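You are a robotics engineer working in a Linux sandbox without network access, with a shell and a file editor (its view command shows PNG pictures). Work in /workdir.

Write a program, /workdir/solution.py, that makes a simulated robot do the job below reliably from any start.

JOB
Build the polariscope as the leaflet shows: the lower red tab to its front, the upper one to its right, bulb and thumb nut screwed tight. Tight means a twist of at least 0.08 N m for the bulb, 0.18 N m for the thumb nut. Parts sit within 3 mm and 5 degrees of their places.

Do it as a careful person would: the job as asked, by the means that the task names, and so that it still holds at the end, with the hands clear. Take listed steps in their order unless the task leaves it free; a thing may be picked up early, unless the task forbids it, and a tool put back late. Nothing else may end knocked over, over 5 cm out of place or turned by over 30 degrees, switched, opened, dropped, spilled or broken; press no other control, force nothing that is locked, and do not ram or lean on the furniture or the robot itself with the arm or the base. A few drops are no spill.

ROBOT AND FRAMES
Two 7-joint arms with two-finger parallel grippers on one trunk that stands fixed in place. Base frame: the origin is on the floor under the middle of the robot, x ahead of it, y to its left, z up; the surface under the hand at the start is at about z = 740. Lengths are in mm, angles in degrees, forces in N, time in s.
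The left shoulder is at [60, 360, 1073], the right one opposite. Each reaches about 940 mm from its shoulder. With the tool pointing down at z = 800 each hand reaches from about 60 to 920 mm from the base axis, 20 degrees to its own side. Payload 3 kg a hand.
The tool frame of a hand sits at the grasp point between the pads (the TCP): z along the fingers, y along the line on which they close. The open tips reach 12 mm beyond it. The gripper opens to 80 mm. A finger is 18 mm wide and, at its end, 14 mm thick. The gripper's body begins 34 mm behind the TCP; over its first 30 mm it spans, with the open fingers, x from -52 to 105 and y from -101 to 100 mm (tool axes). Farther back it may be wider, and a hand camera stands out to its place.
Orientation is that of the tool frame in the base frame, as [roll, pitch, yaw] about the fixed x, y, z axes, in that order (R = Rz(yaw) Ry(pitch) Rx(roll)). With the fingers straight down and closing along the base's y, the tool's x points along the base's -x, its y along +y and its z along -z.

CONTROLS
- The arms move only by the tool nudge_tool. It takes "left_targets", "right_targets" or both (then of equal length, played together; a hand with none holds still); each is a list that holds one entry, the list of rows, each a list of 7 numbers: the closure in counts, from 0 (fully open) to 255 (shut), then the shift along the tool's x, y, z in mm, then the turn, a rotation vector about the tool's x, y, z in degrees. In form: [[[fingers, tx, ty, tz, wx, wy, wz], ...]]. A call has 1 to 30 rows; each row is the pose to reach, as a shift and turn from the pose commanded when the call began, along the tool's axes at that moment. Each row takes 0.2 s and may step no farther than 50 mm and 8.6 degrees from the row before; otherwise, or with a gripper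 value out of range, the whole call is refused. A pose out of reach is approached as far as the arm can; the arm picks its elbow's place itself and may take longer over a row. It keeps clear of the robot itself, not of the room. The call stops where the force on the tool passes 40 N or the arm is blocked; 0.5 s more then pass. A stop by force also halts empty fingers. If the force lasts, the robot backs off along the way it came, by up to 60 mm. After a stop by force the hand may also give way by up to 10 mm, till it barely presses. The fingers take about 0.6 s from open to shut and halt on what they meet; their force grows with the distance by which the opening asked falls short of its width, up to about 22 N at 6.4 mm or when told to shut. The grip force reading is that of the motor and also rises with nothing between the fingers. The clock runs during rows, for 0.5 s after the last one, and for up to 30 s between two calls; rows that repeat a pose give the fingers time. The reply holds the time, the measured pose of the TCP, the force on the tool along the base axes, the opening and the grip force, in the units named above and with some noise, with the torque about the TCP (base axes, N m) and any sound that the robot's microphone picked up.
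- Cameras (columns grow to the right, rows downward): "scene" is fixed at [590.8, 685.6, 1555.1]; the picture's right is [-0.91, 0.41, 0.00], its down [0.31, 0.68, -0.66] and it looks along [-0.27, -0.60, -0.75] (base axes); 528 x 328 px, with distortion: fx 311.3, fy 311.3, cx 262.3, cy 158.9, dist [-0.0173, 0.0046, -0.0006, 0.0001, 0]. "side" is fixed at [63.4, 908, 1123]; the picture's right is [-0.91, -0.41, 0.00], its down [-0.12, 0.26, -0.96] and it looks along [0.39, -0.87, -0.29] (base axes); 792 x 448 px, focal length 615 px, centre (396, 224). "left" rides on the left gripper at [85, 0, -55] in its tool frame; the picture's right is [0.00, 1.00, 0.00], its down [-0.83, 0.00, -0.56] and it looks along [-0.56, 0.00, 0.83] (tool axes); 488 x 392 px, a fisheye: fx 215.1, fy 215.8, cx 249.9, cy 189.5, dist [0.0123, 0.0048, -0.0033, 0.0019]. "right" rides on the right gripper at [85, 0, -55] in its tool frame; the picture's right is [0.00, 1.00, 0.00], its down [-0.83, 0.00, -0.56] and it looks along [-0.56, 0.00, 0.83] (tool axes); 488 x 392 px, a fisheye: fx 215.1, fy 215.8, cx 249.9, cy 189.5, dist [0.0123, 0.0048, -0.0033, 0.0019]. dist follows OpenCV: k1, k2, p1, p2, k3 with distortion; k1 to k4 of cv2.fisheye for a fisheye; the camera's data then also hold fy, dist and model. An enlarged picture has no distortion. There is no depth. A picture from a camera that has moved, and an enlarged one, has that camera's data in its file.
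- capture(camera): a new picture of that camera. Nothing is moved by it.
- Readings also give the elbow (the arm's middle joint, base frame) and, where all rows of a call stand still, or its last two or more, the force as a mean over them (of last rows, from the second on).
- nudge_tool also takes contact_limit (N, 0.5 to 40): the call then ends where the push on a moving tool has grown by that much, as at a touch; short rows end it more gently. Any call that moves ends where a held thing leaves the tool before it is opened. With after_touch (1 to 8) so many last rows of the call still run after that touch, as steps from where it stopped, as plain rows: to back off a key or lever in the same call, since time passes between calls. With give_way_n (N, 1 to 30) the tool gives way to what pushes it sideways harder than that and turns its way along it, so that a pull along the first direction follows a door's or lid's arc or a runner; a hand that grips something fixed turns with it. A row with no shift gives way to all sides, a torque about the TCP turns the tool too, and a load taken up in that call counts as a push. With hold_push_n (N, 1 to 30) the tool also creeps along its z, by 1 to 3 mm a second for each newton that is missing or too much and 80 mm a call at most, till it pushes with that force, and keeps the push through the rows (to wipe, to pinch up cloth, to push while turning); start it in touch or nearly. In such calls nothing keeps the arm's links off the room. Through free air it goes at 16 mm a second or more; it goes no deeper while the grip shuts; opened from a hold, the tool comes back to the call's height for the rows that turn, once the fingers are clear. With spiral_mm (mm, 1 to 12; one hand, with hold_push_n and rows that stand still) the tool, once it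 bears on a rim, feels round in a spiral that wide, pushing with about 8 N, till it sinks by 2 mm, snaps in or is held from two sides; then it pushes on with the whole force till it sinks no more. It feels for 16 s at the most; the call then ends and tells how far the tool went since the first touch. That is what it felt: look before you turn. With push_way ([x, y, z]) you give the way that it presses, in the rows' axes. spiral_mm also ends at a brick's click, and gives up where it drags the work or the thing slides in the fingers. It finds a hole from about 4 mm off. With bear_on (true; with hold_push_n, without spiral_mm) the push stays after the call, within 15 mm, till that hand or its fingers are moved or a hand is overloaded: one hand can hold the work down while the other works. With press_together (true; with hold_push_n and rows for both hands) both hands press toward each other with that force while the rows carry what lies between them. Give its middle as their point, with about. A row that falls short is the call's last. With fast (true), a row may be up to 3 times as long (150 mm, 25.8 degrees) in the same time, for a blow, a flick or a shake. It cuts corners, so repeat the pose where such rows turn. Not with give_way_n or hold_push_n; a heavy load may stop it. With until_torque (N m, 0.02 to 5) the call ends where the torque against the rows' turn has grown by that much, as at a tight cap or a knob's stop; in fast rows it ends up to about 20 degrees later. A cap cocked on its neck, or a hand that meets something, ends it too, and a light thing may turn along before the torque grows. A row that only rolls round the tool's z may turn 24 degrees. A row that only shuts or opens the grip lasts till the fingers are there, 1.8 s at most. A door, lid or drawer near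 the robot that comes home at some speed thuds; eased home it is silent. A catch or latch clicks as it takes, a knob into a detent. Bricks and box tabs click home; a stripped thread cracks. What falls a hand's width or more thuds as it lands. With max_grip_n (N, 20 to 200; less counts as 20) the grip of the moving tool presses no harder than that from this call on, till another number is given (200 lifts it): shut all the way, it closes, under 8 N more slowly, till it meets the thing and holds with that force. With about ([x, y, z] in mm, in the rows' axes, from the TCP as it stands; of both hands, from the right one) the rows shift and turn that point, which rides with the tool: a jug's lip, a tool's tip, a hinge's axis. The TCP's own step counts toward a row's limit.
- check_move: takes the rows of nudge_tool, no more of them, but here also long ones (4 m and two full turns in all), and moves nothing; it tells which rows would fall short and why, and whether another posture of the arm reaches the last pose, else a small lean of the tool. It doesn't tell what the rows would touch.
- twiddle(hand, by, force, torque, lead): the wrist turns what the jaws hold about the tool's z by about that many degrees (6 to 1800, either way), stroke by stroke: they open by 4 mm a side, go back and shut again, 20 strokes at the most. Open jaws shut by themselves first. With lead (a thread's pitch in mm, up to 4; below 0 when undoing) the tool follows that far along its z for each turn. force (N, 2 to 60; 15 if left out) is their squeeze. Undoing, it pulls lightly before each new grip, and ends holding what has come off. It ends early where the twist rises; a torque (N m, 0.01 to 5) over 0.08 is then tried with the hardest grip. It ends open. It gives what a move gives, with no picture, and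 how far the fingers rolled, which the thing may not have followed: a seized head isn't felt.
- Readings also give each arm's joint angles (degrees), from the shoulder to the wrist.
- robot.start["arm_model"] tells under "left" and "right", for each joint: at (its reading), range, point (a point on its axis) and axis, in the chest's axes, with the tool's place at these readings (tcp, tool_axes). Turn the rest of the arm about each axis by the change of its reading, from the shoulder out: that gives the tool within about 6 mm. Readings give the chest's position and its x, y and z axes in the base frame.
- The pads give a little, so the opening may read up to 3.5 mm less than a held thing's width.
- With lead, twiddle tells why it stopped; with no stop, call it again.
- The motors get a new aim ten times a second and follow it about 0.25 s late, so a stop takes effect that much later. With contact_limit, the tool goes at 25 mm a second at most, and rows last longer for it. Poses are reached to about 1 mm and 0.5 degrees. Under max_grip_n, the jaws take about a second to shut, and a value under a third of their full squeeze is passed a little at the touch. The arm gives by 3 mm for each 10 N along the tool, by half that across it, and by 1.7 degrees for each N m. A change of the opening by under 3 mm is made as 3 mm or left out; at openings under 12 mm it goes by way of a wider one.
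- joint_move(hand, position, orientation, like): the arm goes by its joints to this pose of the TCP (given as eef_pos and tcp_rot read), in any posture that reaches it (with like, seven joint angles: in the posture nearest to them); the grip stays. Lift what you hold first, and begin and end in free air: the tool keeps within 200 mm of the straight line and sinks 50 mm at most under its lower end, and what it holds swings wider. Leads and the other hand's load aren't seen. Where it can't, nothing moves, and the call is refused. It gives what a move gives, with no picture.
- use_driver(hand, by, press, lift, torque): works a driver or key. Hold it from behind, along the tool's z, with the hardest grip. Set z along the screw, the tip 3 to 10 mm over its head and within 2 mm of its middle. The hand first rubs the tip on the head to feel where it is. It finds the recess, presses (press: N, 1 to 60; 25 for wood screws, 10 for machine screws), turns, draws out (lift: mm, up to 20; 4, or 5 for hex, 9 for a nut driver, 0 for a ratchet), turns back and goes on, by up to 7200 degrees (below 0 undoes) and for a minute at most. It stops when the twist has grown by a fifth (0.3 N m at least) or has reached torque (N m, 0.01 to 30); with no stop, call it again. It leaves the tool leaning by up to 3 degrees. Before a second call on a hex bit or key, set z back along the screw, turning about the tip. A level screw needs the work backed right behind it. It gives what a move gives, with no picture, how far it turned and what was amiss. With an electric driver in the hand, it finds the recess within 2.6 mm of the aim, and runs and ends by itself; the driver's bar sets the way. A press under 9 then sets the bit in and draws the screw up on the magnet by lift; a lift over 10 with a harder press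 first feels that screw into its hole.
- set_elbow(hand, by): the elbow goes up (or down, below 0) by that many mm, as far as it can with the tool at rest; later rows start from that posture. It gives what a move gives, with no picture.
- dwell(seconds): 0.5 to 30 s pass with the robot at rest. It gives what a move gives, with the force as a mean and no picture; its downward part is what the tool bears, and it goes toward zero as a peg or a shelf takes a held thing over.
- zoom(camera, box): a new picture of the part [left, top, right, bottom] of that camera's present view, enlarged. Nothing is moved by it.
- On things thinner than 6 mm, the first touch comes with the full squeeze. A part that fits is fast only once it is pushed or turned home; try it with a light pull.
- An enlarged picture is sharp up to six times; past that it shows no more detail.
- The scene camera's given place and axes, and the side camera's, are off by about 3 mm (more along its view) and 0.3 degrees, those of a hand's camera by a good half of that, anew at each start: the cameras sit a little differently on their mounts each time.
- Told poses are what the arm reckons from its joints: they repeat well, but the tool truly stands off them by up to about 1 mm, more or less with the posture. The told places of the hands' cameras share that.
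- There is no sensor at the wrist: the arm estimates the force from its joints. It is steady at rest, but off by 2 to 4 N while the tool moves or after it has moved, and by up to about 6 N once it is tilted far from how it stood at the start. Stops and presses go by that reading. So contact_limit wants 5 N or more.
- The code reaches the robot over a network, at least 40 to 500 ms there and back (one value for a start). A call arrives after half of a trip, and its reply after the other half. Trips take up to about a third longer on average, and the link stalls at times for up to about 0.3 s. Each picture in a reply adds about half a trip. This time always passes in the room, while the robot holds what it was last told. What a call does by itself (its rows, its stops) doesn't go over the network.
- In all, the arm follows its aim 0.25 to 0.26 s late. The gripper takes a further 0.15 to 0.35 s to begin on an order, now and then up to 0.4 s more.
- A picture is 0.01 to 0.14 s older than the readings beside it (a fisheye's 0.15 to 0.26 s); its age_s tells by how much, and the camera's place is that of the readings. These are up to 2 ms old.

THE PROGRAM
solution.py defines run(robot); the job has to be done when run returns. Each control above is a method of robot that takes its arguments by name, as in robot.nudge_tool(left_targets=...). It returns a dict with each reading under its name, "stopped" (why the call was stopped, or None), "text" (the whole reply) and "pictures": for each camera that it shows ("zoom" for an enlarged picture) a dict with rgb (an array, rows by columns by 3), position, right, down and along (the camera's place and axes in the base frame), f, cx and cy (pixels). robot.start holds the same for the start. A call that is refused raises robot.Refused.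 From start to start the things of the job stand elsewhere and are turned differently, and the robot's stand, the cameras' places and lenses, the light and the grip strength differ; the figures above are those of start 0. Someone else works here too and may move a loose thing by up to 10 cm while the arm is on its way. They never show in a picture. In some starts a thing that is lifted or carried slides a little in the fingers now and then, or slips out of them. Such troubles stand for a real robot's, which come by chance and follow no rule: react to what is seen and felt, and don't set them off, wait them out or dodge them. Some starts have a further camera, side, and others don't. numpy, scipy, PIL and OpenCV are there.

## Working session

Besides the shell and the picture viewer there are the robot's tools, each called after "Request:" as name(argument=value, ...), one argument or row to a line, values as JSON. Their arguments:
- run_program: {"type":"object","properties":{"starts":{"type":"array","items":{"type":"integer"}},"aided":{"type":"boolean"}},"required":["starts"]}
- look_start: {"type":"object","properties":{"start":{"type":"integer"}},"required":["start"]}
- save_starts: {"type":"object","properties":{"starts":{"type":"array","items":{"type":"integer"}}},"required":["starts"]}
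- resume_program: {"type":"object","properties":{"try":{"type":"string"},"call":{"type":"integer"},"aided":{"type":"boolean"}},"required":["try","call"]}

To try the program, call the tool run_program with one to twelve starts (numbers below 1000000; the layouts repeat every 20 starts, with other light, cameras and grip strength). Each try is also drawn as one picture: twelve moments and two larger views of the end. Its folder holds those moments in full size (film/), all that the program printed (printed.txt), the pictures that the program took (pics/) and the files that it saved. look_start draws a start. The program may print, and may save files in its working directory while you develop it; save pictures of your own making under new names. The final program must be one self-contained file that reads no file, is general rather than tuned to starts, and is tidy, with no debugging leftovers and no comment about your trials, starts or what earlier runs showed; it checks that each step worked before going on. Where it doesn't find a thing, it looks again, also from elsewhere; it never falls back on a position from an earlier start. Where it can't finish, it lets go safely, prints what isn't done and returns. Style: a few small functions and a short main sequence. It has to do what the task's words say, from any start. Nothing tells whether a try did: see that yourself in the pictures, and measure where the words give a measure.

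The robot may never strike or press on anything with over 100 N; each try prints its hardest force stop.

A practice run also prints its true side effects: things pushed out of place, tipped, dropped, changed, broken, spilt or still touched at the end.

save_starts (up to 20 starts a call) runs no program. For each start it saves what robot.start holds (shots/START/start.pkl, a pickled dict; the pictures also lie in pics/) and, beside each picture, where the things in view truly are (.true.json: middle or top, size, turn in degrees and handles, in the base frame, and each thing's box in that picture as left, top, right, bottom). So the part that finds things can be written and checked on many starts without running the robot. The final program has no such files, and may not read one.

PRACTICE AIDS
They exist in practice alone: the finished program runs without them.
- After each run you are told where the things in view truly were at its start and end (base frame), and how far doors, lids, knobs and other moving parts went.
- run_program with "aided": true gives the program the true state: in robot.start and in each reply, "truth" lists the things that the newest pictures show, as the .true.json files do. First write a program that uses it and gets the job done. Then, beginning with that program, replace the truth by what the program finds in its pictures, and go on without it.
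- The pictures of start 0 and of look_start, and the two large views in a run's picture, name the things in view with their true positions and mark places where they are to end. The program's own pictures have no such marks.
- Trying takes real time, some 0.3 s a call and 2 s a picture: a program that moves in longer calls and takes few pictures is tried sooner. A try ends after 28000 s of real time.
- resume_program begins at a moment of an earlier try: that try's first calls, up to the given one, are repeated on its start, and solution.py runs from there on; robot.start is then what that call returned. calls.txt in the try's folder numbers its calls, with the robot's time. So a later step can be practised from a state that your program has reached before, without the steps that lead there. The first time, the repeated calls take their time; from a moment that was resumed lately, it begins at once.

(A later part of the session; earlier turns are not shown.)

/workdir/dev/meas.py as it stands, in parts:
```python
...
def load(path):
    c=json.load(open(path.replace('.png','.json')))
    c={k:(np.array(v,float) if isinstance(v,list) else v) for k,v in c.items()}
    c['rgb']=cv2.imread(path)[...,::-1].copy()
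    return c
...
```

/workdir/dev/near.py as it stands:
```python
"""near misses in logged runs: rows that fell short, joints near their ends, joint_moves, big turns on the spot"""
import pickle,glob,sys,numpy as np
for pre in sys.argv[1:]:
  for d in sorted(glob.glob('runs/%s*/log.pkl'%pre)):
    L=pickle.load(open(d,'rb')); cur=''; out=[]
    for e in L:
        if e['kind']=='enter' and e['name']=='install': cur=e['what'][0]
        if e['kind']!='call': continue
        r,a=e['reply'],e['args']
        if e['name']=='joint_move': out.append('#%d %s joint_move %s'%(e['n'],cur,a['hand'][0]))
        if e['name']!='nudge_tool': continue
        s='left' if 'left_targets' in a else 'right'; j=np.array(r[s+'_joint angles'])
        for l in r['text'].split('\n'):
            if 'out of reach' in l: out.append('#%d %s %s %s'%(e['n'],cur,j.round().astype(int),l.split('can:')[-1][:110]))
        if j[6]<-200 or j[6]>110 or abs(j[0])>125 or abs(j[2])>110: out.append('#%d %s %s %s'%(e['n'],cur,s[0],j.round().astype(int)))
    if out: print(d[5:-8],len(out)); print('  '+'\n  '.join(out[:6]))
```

Request:
run_program(
  starts=[195,215,183,185,182,184,186,187,188,189,190,191],
)

```text
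start 195: the program ran to its end; ended at 778 s after 340 calls; force stops 0; side effects: none; picture: runs/076_start195/film.png
truly, at the start (base frame, mm): lamp housing middle [516.0, 166.0, 771.0], turned -20.0 degrees; diffuser ring middle [525.0, 273.0, 749.0], turned 29.0 degrees; polarising filter middle [322.0, 75.0, 749.0], turned -24.0 degrees; stage ring middle [326.0, 234.0, 746.0], turned 162.0 degrees; conoscope rod middle [514.0, -271.0, 779.0], turned -95.0 degrees; square column middle [525.0, -147.0, 833.0], turned -95.0 degrees; filter arm middle [400.0, 395.0, 753.0], turned -173.0 degrees; polarising filter middle [300.0, -319.0, 749.0], turned 179.0 degrees; magnifier ring middle [546.0, -409.0, 746.0], turned 127.0 degrees; bulb middle [451.0, -88.0, 753.0], turned 105.0 degrees; thumb nut middle [295.0, -93.0, 748.0], turned -136.0 degrees; parts rack middle [520.0, -211.0, 750.0], turned -95.0 degrees; leaflet middle [721.0, 68.0, 873.0], turned -86.0 degrees; polariscope base middle [470.0, 20.0, 775.0], turned -90.0 degrees; sample bag middle [792.0, 415.0, 750.0], turned -96.0 degrees
truly, at the end (base frame, mm): lamp housing middle [444.0, 20.0, 805.0], turned -35.0 degrees; diffuser ring middle [444.0, 20.0, 839.0], turned -1.0 degrees; polarising filter middle [444.0, 13.0, 936.0], turned -1.0 degrees; stage ring middle [444.0, 20.0, 860.0], turned 147.0 degrees; conoscope rod middle [407.0, -23.0, 807.0], turned -75.0 degrees; square column middle [513.0, 20.0, 861.0], turned -90.0 degrees; filter arm middle [470.0, 20.0, 928.0], turned -90.0 degrees; polarising filter middle [438.0, 20.0, 851.0], turned -90.0 degrees; magnifier ring middle [444.0, 20.0, 946.0], turned 171.0 degrees; bulb middle [444.0, 20.0, 801.0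], turned -84.0 degrees; thumb nut middle [512.0, 19.0, 950.0], turned 46.0 degrees; parts rack middle [520.0, -211.0, 750.0], turned -95.0 degrees
thumb nut: the fingers shut to 0.0 mm on the thumb nut

start 215: the program ran to its end; ended at 705 s after 318 calls; force stops 0; side effects: none; picture: runs/076_start215/film.png
truly, at the start (base frame, mm): lamp housing middle [516.0, 166.0, 771.0], turned -20.0 degrees; diffuser ring middle [525.0, 273.0, 749.0], turned 29.0 degrees; polarising filter middle [322.0, 75.0, 749.0], turned -24.0 degrees; stage ring middle [326.0, 234.0, 746.0], turned 162.0 degrees; conoscope rod middle [514.0, -271.0, 779.0], turned -95.0 degrees; square column middle [525.0, -147.0, 833.0], turned -95.0 degrees; filter arm middle [400.0, 395.0, 753.0], turned -173.0 degrees; polarising filter middle [300.0, -319.0, 749.0], turned 179.0 degrees; magnifier ring middle [546.0, -409.0, 746.0], turned 127.0 degrees; bulb middle [451.0, -88.0, 753.0], turned 105.0 degrees; thumb nut middle [295.0, -93.0, 748.0], turned -136.0 degrees; parts rack middle [520.0, -211.0, 750.0], turned -95.0 degrees; leaflet middle [721.0, 68.0, 873.0], turned -86.0 degrees; polariscope base middle [470.0, 20.0, 775.0], turned -90.0 degrees; sample bag middle [792.0, 415.0, 750.0], turned -96.0 degrees
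truly, at the end (base frame, mm): lamp housing middle [445.0, 20.0, 805.0], turned 11.0 degrees; diffuser ring middle [445.0, 20.0, 839.0], turned -1.0 degrees; polarising filter middle [439.0, 20.0, 851.0], turned -90.0 degrees; stage ring middle [445.0, 20.0, 860.0], turned 147.0 degrees; conoscope rod middle [407.0, -23.0, 807.0], turned -75.0 degrees; square column middle [514.0, 20.0, 861.0], turned -90.0 degrees; filter arm middle [471.0, 20.0, 928.0], turned -90.0 degrees; polarising filter middle [444.0, 14.0, 936.0], turned 0.0 degrees; magnifier ring middle [445.0, 20.0, 945.0], turned 172.0 degrees; bulb middle [445.0, 20.0, 801.0], turned 3.0 degrees; thumb nut middle [513.0, 20.0, 950.0], turned 91.0 degrees; parts rack middle [520.0, -211.0, 750.0], turned -95.0 degrees

start 183: the program ran to its end; ended at 646 s after 285 calls; force stops 0; side effects: none; picture: runs/076_start183/film.png
truly, at the start (base frame, mm): lamp housing middle [712.0, 78.0, 771.0], turned -90.0 degrees; diffuser ring middle [686.0, 216.0, 749.0], turned -24.0 degrees; polarising filter middle [644.0, -10.0, 749.0], turned 173.0 degrees; stage ring middle [443.0, 200.0, 746.0], turned 118.0 degrees; conoscope rod middle [596.0, -425.0, 779.0], turned -74.0 degrees; square column middle [560.0, -305.0, 833.0], turned -74.0 degrees; filter arm middle [342.0, 196.0, 753.0], turned -160.0 degrees; polarising filter middle [539.0, 30.0, 749.0], turned -58.0 degrees; magnifier ring middle [397.0, -419.0, 746.0], turned 168.0 degrees; bulb middle [579.0, -368.0, 772.0], turned -74.0 degrees; thumb nut middle [458.0, -492.0, 748.0], turned -70.0 degrees; parts rack middle [579.0, -368.0, 750.0], turned -74.0 degrees; polariscope base middle [520.0, -130.0,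 775.0], turned -90.0 degrees; leaflet middle [799.0, -219.0, 873.0], turned -89.0 degrees
truly, at the end (base frame, mm): lamp housing middle [495.0, -131.0, 805.0], turned -105.0 degrees; diffuser ring middle [495.0, -130.0, 839.0], turned -54.0 degrees; polarising filter middle [494.0, -137.0, 936.0], turned 0.0 degrees; stage ring middle [495.0, -130.0, 860.0], turned 103.0 degrees; conoscope rod middle [458.0, -173.0, 807.0], turned 15.0 degrees; square column middle [564.0, -130.0, 861.0], turned -90.0 degrees; filter arm middle [521.0, -130.0, 928.0], turned -90.0 degrees; polarising filter middle [489.0, -130.0, 851.0], turned -89.0 degrees; magnifier ring middle [495.0, -130.0, 946.0], turned -147.0 degrees; bulb middle [495.0, -130.0, 801.0], turned -10.0 degrees; thumb nut middle [563.0, -130.0, 950.0], turned 150.0 degrees; parts rack middle [579.0, -368.0, 750.0], turned -74.0 degrees; polariscope base middle [520.0, -130.0, 775.0], turned -90.0 degrees

start 185: the program ran to its end; ended at 789 s after 340 calls; force stops 0; side effects: none; picture: runs/076_start185/film.png
truly, at the start (base frame, mm): lamp housing middle [713.0, 253.0, 771.0], turned 137.0 degrees; diffuser ring middle [485.0, 263.0, 749.0], turned 115.0 degrees; polarising filter middle [540.0, 146.0, 749.0], turned 166.0 degrees; stage ring middle [405.0, 46.0, 746.0], turned -72.0 degrees; conoscope rod middle [615.0, -324.0, 779.0], turned -82.0 degrees; square column middle [597.0, -201.0, 833.0], turned -82.0 degrees; filter arm middle [625.0, 428.0, 753.0], turned 119.0 degrees; polarising filter middle [367.0, -137.0, 749.0], turned -114.0 degrees; magnifier ring middle [425.0, -389.0, 746.0], turned -61.0 degrees; bulb middle [637.0, -126.0, 753.0],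 turned 25.0 degrees; thumb nut middle [422.0, -294.0, 748.0], turned 14.0 degrees; polariscope base middle [570.0, -30.0, 775.0], turned -90.0 degrees; parts rack middle [606.0, -265.0, 750.0], turned -82.0 degrees; leaflet middle [844.0, -113.0, 873.0], turned -91.0 degrees
truly, at the end (base frame, mm): lamp housing middle [544.0, -29.0, 805.0], turned 151.0 degrees; diffuser ring middle [543.0, -30.0, 839.0], turned 85.0 degrees; polarising filter middle [543.0, -36.0, 936.0], turned 0.0 degrees; stage ring middle [544.0, -29.0, 861.0], turned -73.0 degrees; conoscope rod middle [507.0, -72.0, 807.0], turned 15.0 degrees; square column middle [613.0, -30.0, 861.0], turned -91.0 degrees; filter arm middle [570.0, -30.0, 928.0], turned -91.0 degrees; polarising filter middle [537.0, -30.0, 852.0], turned -90.0 degrees; magnifier ring middle [543.0, -29.0, 945.0], turned -31.0 degrees; bulb middle [544.0, -30.0, 801.0], turned -47.0 degrees; thumb nut middle [612.0, -30.0, 950.0], turned -165.0 degrees; parts rack middle [606.0, -264.0, 750.0], turned -82.0 degrees

start 182: the program ran to its end; ended at 789 s after 328 calls; force stops 0; side effects: none; picture: runs/076_start182/film.png
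truly, at the start (base frame, mm): lamp housing middle [653.0, 8.0, 771.0], turned -174.0 degrees; diffuser ring middle [435.0, 276.0, 749.0], turned 65.0 degrees; polarising filter middle [594.0, 299.0, 749.0], turned 65.0 degrees; stage ring middle [613.0, 126.0, 746.0], turned 96.0 degrees; conoscope rod middle [624.0, -289.0, 779.0], turned -87.0 degrees; square column middle [617.0, -164.0, 833.0], turned -87.0 degrees; filter arm middle [620.0, 403.0, 753.0], turned -78.0 degrees; polarising filter middle [363.0, 109.0, 749.0], turned -82.0 degrees; magnifier ring middle [352.0, -27.0, 746.0], turned 84.0 degrees; bulb middle [452.0, -143.0, 753.0], turned -101.0 degrees; thumb nut middle [549.0, -268.0, 748.0], turned -155.0 degrees; parts rack middle [620.0, -229.0, 750.0], turned -87.0 degrees; polariscope base middle [520.0, -30.0, 775.0], turned -90.0 degrees; leaflet middle [811.0, -63.0, 873.0], turned -93.0 degrees
truly, at the end (base frame, mm): lamp housing middle [494.0, -30.0, 805.0], turned -174.0 degrees; diffuser ring middle [494.0, -29.0, 839.0], turned 35.0 degrees; polarising filter middle [493.0, -36.0, 936.0], turned -1.0 degrees; stage ring middle [493.0, -30.0, 860.0], turned 81.0 degrees; conoscope rod middle [457.0, -74.0, 807.0], turned -75.0 degrees; square column middle [564.0, -30.0, 861.0], turned -90.0 degrees; filter arm middle [521.0, -30.0, 928.0], turned -90.0 degrees; polarising filter middle [487.0, -30.0, 851.0], turned -91.0 degrees; magnifier ring middle [494.0, -29.0, 945.0], turned 69.0 degrees; bulb middle [495.0, -30.0, 801.0], turned 81.0 degrees; thumb nut middle [563.0, -30.0, 950.0], turned 35.0 degrees; parts rack middle [620.0, -229.0, 750.0], turned -87.0 degrees
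bulb: the bulb is not where it was

start 184: the program ran to its end; ended at 664 s after 290 calls; force stops 0; side effects: none; picture: runs/076_start184/film.png
truly, at the start (base frame, mm): lamp housing middle [476.0, -46.0, 771.0], turned 176.0 degrees; diffuser ring middle [418.0, 226.0, 749.0], turned -155.0 degrees; polarising filter middle [508.0, 70.0, 749.0], turned 87.0 degrees; stage ring middle [610.0, 89.0, 746.0], turned -4.0 degrees; conoscope rod middle [647.0, -331.0, 779.0], turned -73.0 degrees; square column middle [609.0, -212.0, 833.0], turned -73.0 degrees; filter arm middle [629.0, 235.0, 753.0], turned -47.0 degrees; polarising filter middle [479.0, -134.0, 749.0], turned -86.0 degrees; magnifier ring middle [678.0, -474.0, 746.0], turned -129.0 degrees; bulb middle [629.0, -274.0, 772.0], turned -73.0 degrees; thumb nut middle [573.0, -500.0, 748.0], turned -2.0 degrees; parts rack middle [629.0, -274.0, 750.0], turned -73.0 degrees; polariscope base middle [620.0, -80.0, 775.0], turned -90.0 degrees; leaflet middle [857.0, -98.0, 873.0], turned -81.0 degrees
truly, at the end (base frame, mm): lamp housing middle [594.0, -81.0, 805.0], turned 176.0 degrees; diffuser ring middle [594.0, -81.0, 839.0], turned 175.0 degrees; polarising filter middle [594.0, -87.0, 936.0], turned 0.0 degrees; stage ring middle [593.0, -81.0, 860.0], turned -18.0 degrees; conoscope rod middle [558.0, -124.0, 807.0], turned 15.0 degrees; square column middle [664.0, -81.0, 861.0], turned -90.0 degrees; filter arm middle [620.0, -81.0, 929.0], turned -90.0 degrees; polarising filter middle [587.0, -81.0, 851.0], turned -90.0 degrees; magnifier ring middle [594.0, -81.0, 945.0], turned -84.0 degrees; bulb middle [595.0, -80.0, 801.0], turned -10.0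 degrees; thumb nut middle [663.0, -81.0, 950.0], turned -141.0 degrees; parts rack middle [629.0, -274.0, 750.0], turned -73.0 degrees

start 186: the program ran to its end; ended at 735 s after 300 calls; force stops 0; side effects: none; picture: runs/076_start186/film.png
truly, at the start (base frame, mm): lamp housing middle [660.0, 167.0, 771.0], turned -17.0 degrees; diffuser ring middle [669.0, 258.0, 749.0], turned -161.0 degrees; polarising filter middle [508.0, 163.0, 749.0], turned -108.0 degrees; stage ring middle [550.0, 306.0, 746.0], turned -87.0 degrees; conoscope rod middle [601.0, -224.0, 779.0], turned -103.0 degrees; square column middle [629.0, -102.0, 833.0], turned -103.0 degrees; filter arm middle [702.0, 360.0, 753.0], turned 74.0 degrees; polarising filter middle [417.0, -39.0, 749.0], turned -141.0 degrees; magnifier ring middle [734.0, -253.0, 746.0], turned -28.0 degrees; bulb middle [614.0, -166.0, 772.0], turned -103.0 degrees; thumb nut middle [483.0, -360.0, 748.0], turned 137.0 degrees; leaflet middle [856.0, 67.0, 873.0], turned -90.0 degrees; polariscope base middle [620.0, 20.0, 775.0], turned -90.0 degrees; parts rack middle [614.0, -166.0, 750.0], turned -103.0 degrees; sample bag middle [942.0, 415.0, 750.0], turned -96.0 degrees
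truly, at the end (base frame, mm): lamp housing middle [596.0, 19.0, 805.0], turned -32.0 degrees; diffuser ring middle [595.0, 20.0, 839.0], turned -175.0 degrees; polarising filter middle [594.0, 14.0, 936.0], turned 0.0 degrees; stage ring middle [595.0, 20.0, 861.0], turned -117.0 degrees; conoscope rod middle [558.0, -24.0, 807.0], turned 151.0 degrees; square column middle [664.0, 20.0, 861.0], turned -90.0 degrees; filter arm middle [621.0, 20.0, 928.0], turned -90.0 degrees; polarising filter middle [589.0, 19.0, 852.0], turned -90.0 degrees; magnifier ring middle [594.0, 20.0, 945.0], turned -13.0 degrees; bulb middle [595.0, 20.0, 801.0], turned 153.0 degrees; thumb nut middle [663.0, 20.0, 950.0], turned -25.0 degrees

start 187: the program ran to its end; ended at 724 s after 281 calls; force stops 0; side effects: none; picture: runs/076_start187/film.png
truly, at the start (base frame, mm): lamp housing middle [439.0, -50.0, 771.0], turned -48.0 degrees; diffuser ring middle [679.0, 177.0, 749.0], turned 159.0 degrees; polarising filter middle [447.0, 181.0, 749.0], turned -164.0 degrees; stage ring middle [438.0, 356.0, 746.0], turned -101.0 degrees; conoscope rod middle [698.0, -267.0, 779.0], turned -79.0 degrees; square column middle [675.0, -144.0, 833.0], turned -79.0 degrees; filter arm middle [659.0, 454.0, 753.0], turned 58.0 degrees; polarising filter middle [516.0, -191.0, 749.0], turned 142.0 degrees; magnifier ring middle [675.0, -401.0, 746.0], turned 43.0 degrees; bulb middle [687.0, -208.0, 772.0], turned -79.0 degrees; thumb nut middle [512.0, -354.0, 748.0], turned 1.0 degrees; parts rack middle [687.0, -208.0, 750.0], turned -79.0 degrees; polariscope base middle [620.0, 20.0, 775.0], turned -90.0 degrees; leaflet middle [879.0, 6.0, 873.0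], turned -84.0 degrees
truly, at the end (base frame, mm): lamp housing middle [594.0, 20.0, 805.0], turned -63.0 degrees; diffuser ring middle [594.0, 20.0, 839.0], turned 144.0 degrees; polarising filter middle [588.0, 20.0, 851.0], turned -90.0 degrees; stage ring middle [594.0, 20.0, 861.0], turned -131.0 degrees; conoscope rod middle [557.0, -24.0, 807.0], turned 16.0 degrees; square column middle [664.0, 20.0, 861.0], turned -90.0 degrees; filter arm middle [621.0, 20.0, 928.0], turned -90.0 degrees; polarising filter middle [594.0, 14.0, 936.0], turned 0.0 degrees; magnifier ring middle [594.0, 20.0, 945.0], turned 73.0 degrees; bulb middle [595.0, 20.0, 801.0], turned -10.0 degrees; thumb nut middle [663.0, 20.0, 950.0], turned -156.0 degrees

start 188: the program ran to its end; ended at 721 s after 318 calls; force stops 0; side effects: none; picture: runs/076_start188/film.png
truly, at the start (base frame, mm): lamp housing middle [614.0, 248.0, 771.0], turned -109.0 degrees; diffuser ring middle [371.0, 107.0, 749.0], turned 4.0 degrees; polarising filter middle [518.0, 201.0, 749.0], turned 9.0 degrees; stage ring middle [641.0, 139.0, 746.0], turned 91.0 degrees; conoscope rod middle [600.0, -275.0, 779.0], turned -90.0 degrees; square column middle [600.0, -150.0, 833.0], turned -90.0 degrees; filter arm middle [404.0, 313.0, 753.0], turned -104.0 degrees; polarising filter middle [607.0, -392.0, 749.0], turned 162.0 degrees; magnifier ring middle [405.0, -360.0, 746.0], turned 151.0 degrees; bulb middle [519.0, -123.0, 753.0], turned -137.0 degrees; thumb nut middle [485.0, -240.0, 748.0], turned 78.0 degrees; parts rack middle [600.0, -215.0, 750.0], turned -90.0 degrees; polariscope base middle [570.0, 20.0, 775.0], turned -90.0 degrees; leaflet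 middle [817.0, 8.0, 873.0], turned -83.0 degrees
truly, at the end (base frame, mm): lamp housing middle [544.0, 19.0, 805.0], turned -94.0 degrees; diffuser ring middle [544.0, 20.0, 839.0], turned 18.0 degrees; polarising filter middle [538.0, 20.0, 851.0], turned -91.0 degrees; stage ring middle [544.0, 20.0, 860.0], turned 31.0 degrees; conoscope rod middle [507.0, -24.0, 807.0], turned -75.0 degrees; square column middle [613.0, 20.0, 861.0], turned -90.0 degrees; filter arm middle [570.0, 19.0, 928.0], turned -90.0 degrees; polarising filter middle [544.0, 13.0, 936.0], turned 0.0 degrees; magnifier ring middle [543.0, 19.0, 945.0], turned -163.0 degrees; bulb middle [544.0, 20.0, 801.0], turned 1.0 degrees; thumb nut middle [612.0, 19.0, 950.0], turned -97.0 degrees; parts rack middle [600.0, -215.0, 750.0], turned -90.0 degrees

start 189: the program ran to its end; ended at 825 s after 346 calls; force stops 0; side effects: none; picture: runs/076_start189/film.png
truly, at the start (base frame, mm): lamp housing middle [648.0, 297.0, 771.0], turned 130.0 degrees; diffuser ring middle [385.0, 283.0, 749.0], turned 68.0 degrees; polarising filter middle [379.0, 42.0, 749.0], turned -59.0 degrees; stage ring middle [506.0, 100.0, 746.0], turned 32.0 degrees; conoscope rod middle [530.0, -271.0, 779.0], turned -66.0 degrees; square column middle [479.0, -157.0, 833.0], turned -66.0 degrees; filter arm middle [527.0, 308.0, 753.0], turned 164.0 degrees; polarising filter middle [346.0, -59.0, 749.0], turned 175.0 degrees; magnifier ring middle [630.0, -318.0, 746.0], turned -39.0 degrees; bulb middle [505.0, -216.0, 772.0], turned -66.0 degrees; thumb nut middle [434.0, -440.0, 748.0], turned 176.0 degrees; leaflet middle [748.0, -28.0, 873.0], turned -88.0 degrees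; parts rack middle [505.0, -216.0, 750.0], turned -66.0 degrees; polariscope base middle [520.0, -30.0, 775.0], turned -90.0 degrees; sample bag middle [842.0, 365.0, 750.0], turned -96.0 degrees
truly, at the end (base frame, mm): lamp housing middle [495.0, -30.0, 805.0], turned 84.0 degrees; diffuser ring middle [494.0, -30.0, 839.0], turned 37.0 degrees; polarising filter middle [488.0, -30.0, 852.0], turned -91.0 degrees; stage ring middle [495.0, -30.0, 861.0], turned 47.0 degrees; conoscope rod middle [457.0, -73.0, 807.0], turned 0.0 degrees; square column middle [564.0, -30.0, 861.0], turned -90.0 degrees; filter arm middle [520.0, -30.0, 928.0], turned -90.0 degrees; polarising filter middle [493.0, -35.0, 936.0], turned -1.0 degrees; magnifier ring middle [493.0, -29.0, 945.0], turned -9.0 degrees; bulb middle [494.0, -30.0, 801.0], turned -178.0 degrees; thumb nut middle [562.0, -30.0, 950.0], turned 30.0 degrees; parts rack middle [506.0, -216.0, 750.0], turned -66.0 degrees
bulb: it slipped out of the fingers
bulb: the bulb is not where it was

start 190: the program ran to its end; ended at 803 s after 339 calls; force stops 0; side effects: none; picture: runs/076_start190/film.png
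truly, at the start (base frame, mm): lamp housing middle [549.0, 50.0, 771.0], turned 33.0 degrees; diffuser ring middle [477.0, 195.0, 749.0], turned -11.0 degrees; polarising filter middle [350.0, -26.0, 749.0], turned 43.0 degrees; stage ring middle [313.0, 197.0, 746.0], turned 91.0 degrees; conoscope rod middle [549.0, -372.0, 779.0], turned -91.0 degrees; square column middle [552.0, -247.0, 833.0], turned -91.0 degrees; filter arm middle [539.0, 309.0, 753.0], turned 83.0 degrees; polarising filter middle [416.0, -201.0, 749.0], turned 161.0 degrees; magnifier ring middle [353.0, -383.0, 746.0], turned 12.0 degrees; bulb middle [543.0, -191.0, 753.0], turned -94.0 degrees; thumb nut middle [439.0, -398.0, 748.0], turned -34.0 degrees; parts rack middle [550.0, -312.0, 750.0], turned -91.0 degrees; polariscope base middle [520.0, -80.0, 775.0], turned -90.0 degrees
truly, at the end (base frame, mm): lamp housing middle [495.0, -81.0, 805.0], turned 18.0 degrees; diffuser ring middle [495.0, -81.0, 839.0], turned -40.0 degrees; polarising filter middle [494.0, -87.0, 936.0], turned 0.0 degrees; stage ring middle [495.0, -80.0, 860.0], turned 61.0 degrees; conoscope rod middle [458.0, -124.0, 807.0], turned -75.0 degrees; square column middle [564.0, -80.0, 861.0], turned -90.0 degrees; filter arm middle [521.0, -81.0, 928.0], turned -90.0 degrees; polarising filter middle [489.0, -81.0, 851.0], turned -89.0 degrees; magnifier ring middle [494.0, -80.0, 945.0], turned 42.0 degrees; bulb middle [495.0, -80.0, 801.0], turned 80.0 degrees; thumb nut middle [563.0, -80.0, 950.0], turned 161.0 degrees; parts rack middle [550.0, -312.0, 750.0], turned -91.0 degrees

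start 191: the program ran to its end; ended at 728 s after 326 calls; force stops 0; side effects: none; picture: runs/076_start191/film.png
truly, at the start (base frame, mm): lamp housing middle [507.0, 212.0, 771.0], turned -116.0 degrees; diffuser ring middle [592.0, 95.0, 749.0], turned 68.0 degrees; polarising filter middle [340.0, 94.0, 749.0], turned 8.0 degrees; stage ring middle [398.0, 225.0, 746.0], turned 48.0 degrees; conoscope rod middle [613.0, -346.0, 779.0], turned -84.0 degrees; square column middle [600.0, -222.0, 833.0], turned -84.0 degrees; filter arm middle [646.0, 216.0, 753.0], turned 94.0 degrees; polarising filter middle [503.0, -366.0, 749.0], turned 81.0 degrees; magnifier ring middle [321.0, -205.0, 746.0], turned 135.0 degrees; bulb middle [537.0, -150.0, 753.0], turned -93.0 degrees; thumb nut middle [438.0, -217.0, 748.0], turned 109.0 degrees; parts rack middle [607.0, -286.0, 750.0], turned -84.0 degrees; polariscope base middle [520.0, -30.0, 775.0], turned -90.0 degrees; leaflet middle [788.0, -147.0, 873.0], turned -83.0 degrees
truly, at the end (base frame, mm): lamp housing middle [495.0, -30.0, 805.0], turned -147.0 degrees; diffuser ring middle [494.0, -31.0, 839.0], turned 83.0 degrees; polarising filter middle [488.0, -31.0, 851.0], turned -90.0 degrees; stage ring middle [494.0, -31.0, 861.0], turned 18.0 degrees; conoscope rod middle [457.0, -74.0, 807.0], turned 15.0 degrees; square column middle [564.0, -30.0, 861.0], turned -90.0 degrees; filter arm middle [520.0, -30.0, 928.0], turned -90.0 degrees; polarising filter middle [494.0, -36.0, 936.0], turned -1.0 degrees; magnifier ring middle [494.0, -30.0, 945.0], turned 134.0 degrees; bulb middle [495.0, -30.0, 801.0], turned -48.0 degrees; thumb nut middle [563.0, -30.0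, 950.0], turned -70.0 degrees; parts rack middle [607.0, -286.0, 750.0], turned -84.0 degrees
```

```bash
cd /workdir; python3 dev/near.py 076; python3 - <<'E'
import pickle,glob,numpy as np
for d in sorted(glob.glob('runs/076*/log.pkl')):
    L=pickle.load(open(d,'rb')); cur=''; T={}
    for e in L:
        if e['kind']=='enter' and e['name']=='install': cur=e['what'][0]
        if e['kind']=='call' and 'until_torque' in e['args']:
            s='left' if 'left_targets' in e['args'] else 'right'
            T.setdefault(cur,[]).append('%.2f%s'%(e['reply'][s+'_ft_torque'][2],'*' if e['reply']['stopped'] else ''))
    print(d[9:-8],{k:' '.join(v[-4:]) for k,v in T.items()})
E
```

```text
076_start215 3
  #289 upper filter r [  63    6  -14  146   25   -2 -201]
  #290 upper filter r [  64    6  -14  146   25   -2 -201]
  #291 upper filter r [  64    6  -14  146   25   -2 -200]
start182 {'bulb': '-0.13* -0.23* -0.03*', 'thumb nut': '0.10 0.07* -0.11*'}
start183 {'bulb': '-0.04* -0.11* 0.10*', 'thumb nut': '0.15 -0.05* -0.06*'}
start184 {'bulb': '0.00* -0.04* 0.08* 0.02*', 'thumb nut': '0.16 0.01* -0.31*'}
start185 {'bulb': '0.14* 0.00* 0.08* -0.04*', 'thumb nut': '0.00 -0.23* -0.22*'}
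start186 {'bulb': '-0.01* -0.06 -0.11* -0.11*', 'thumb nut': '0.12* -0.16* -0.04* -0.32*'}
start187 {'bulb': '-0.26* -0.20* -0.23*', 'thumb nut': '0.18 -0.13* -0.24*'}
start188 {'bulb': '0.03* -0.02* -0.07*', 'thumb nut': '0.20* 0.08* -0.02* 0.12*'}
start189 {'bulb': '0.40* 0.17* 0.14*', 'thumb nut': '-0.01 -0.05* -0.11*'}
start190 {'bulb': '-0.07* -0.45* -0.23*', 'thumb nut': '0.11 -0.21* -0.38*'}
start191 {'bulb': '0.03* 0.11* 0.05* 0.21*', 'thumb nut': '0.20* 0.33 -0.11* -0.05*'}
start195 {'bulb': '-0.07* 0.14* 0.06* 0.08*', 'thumb nut': '-0.12* 0.07* 0.07* 0.04*'}
start215 {'bulb': '-0.28* -0.23* -0.20*', 'thumb nut': '-0.09 -0.25* -0.36*'}
```

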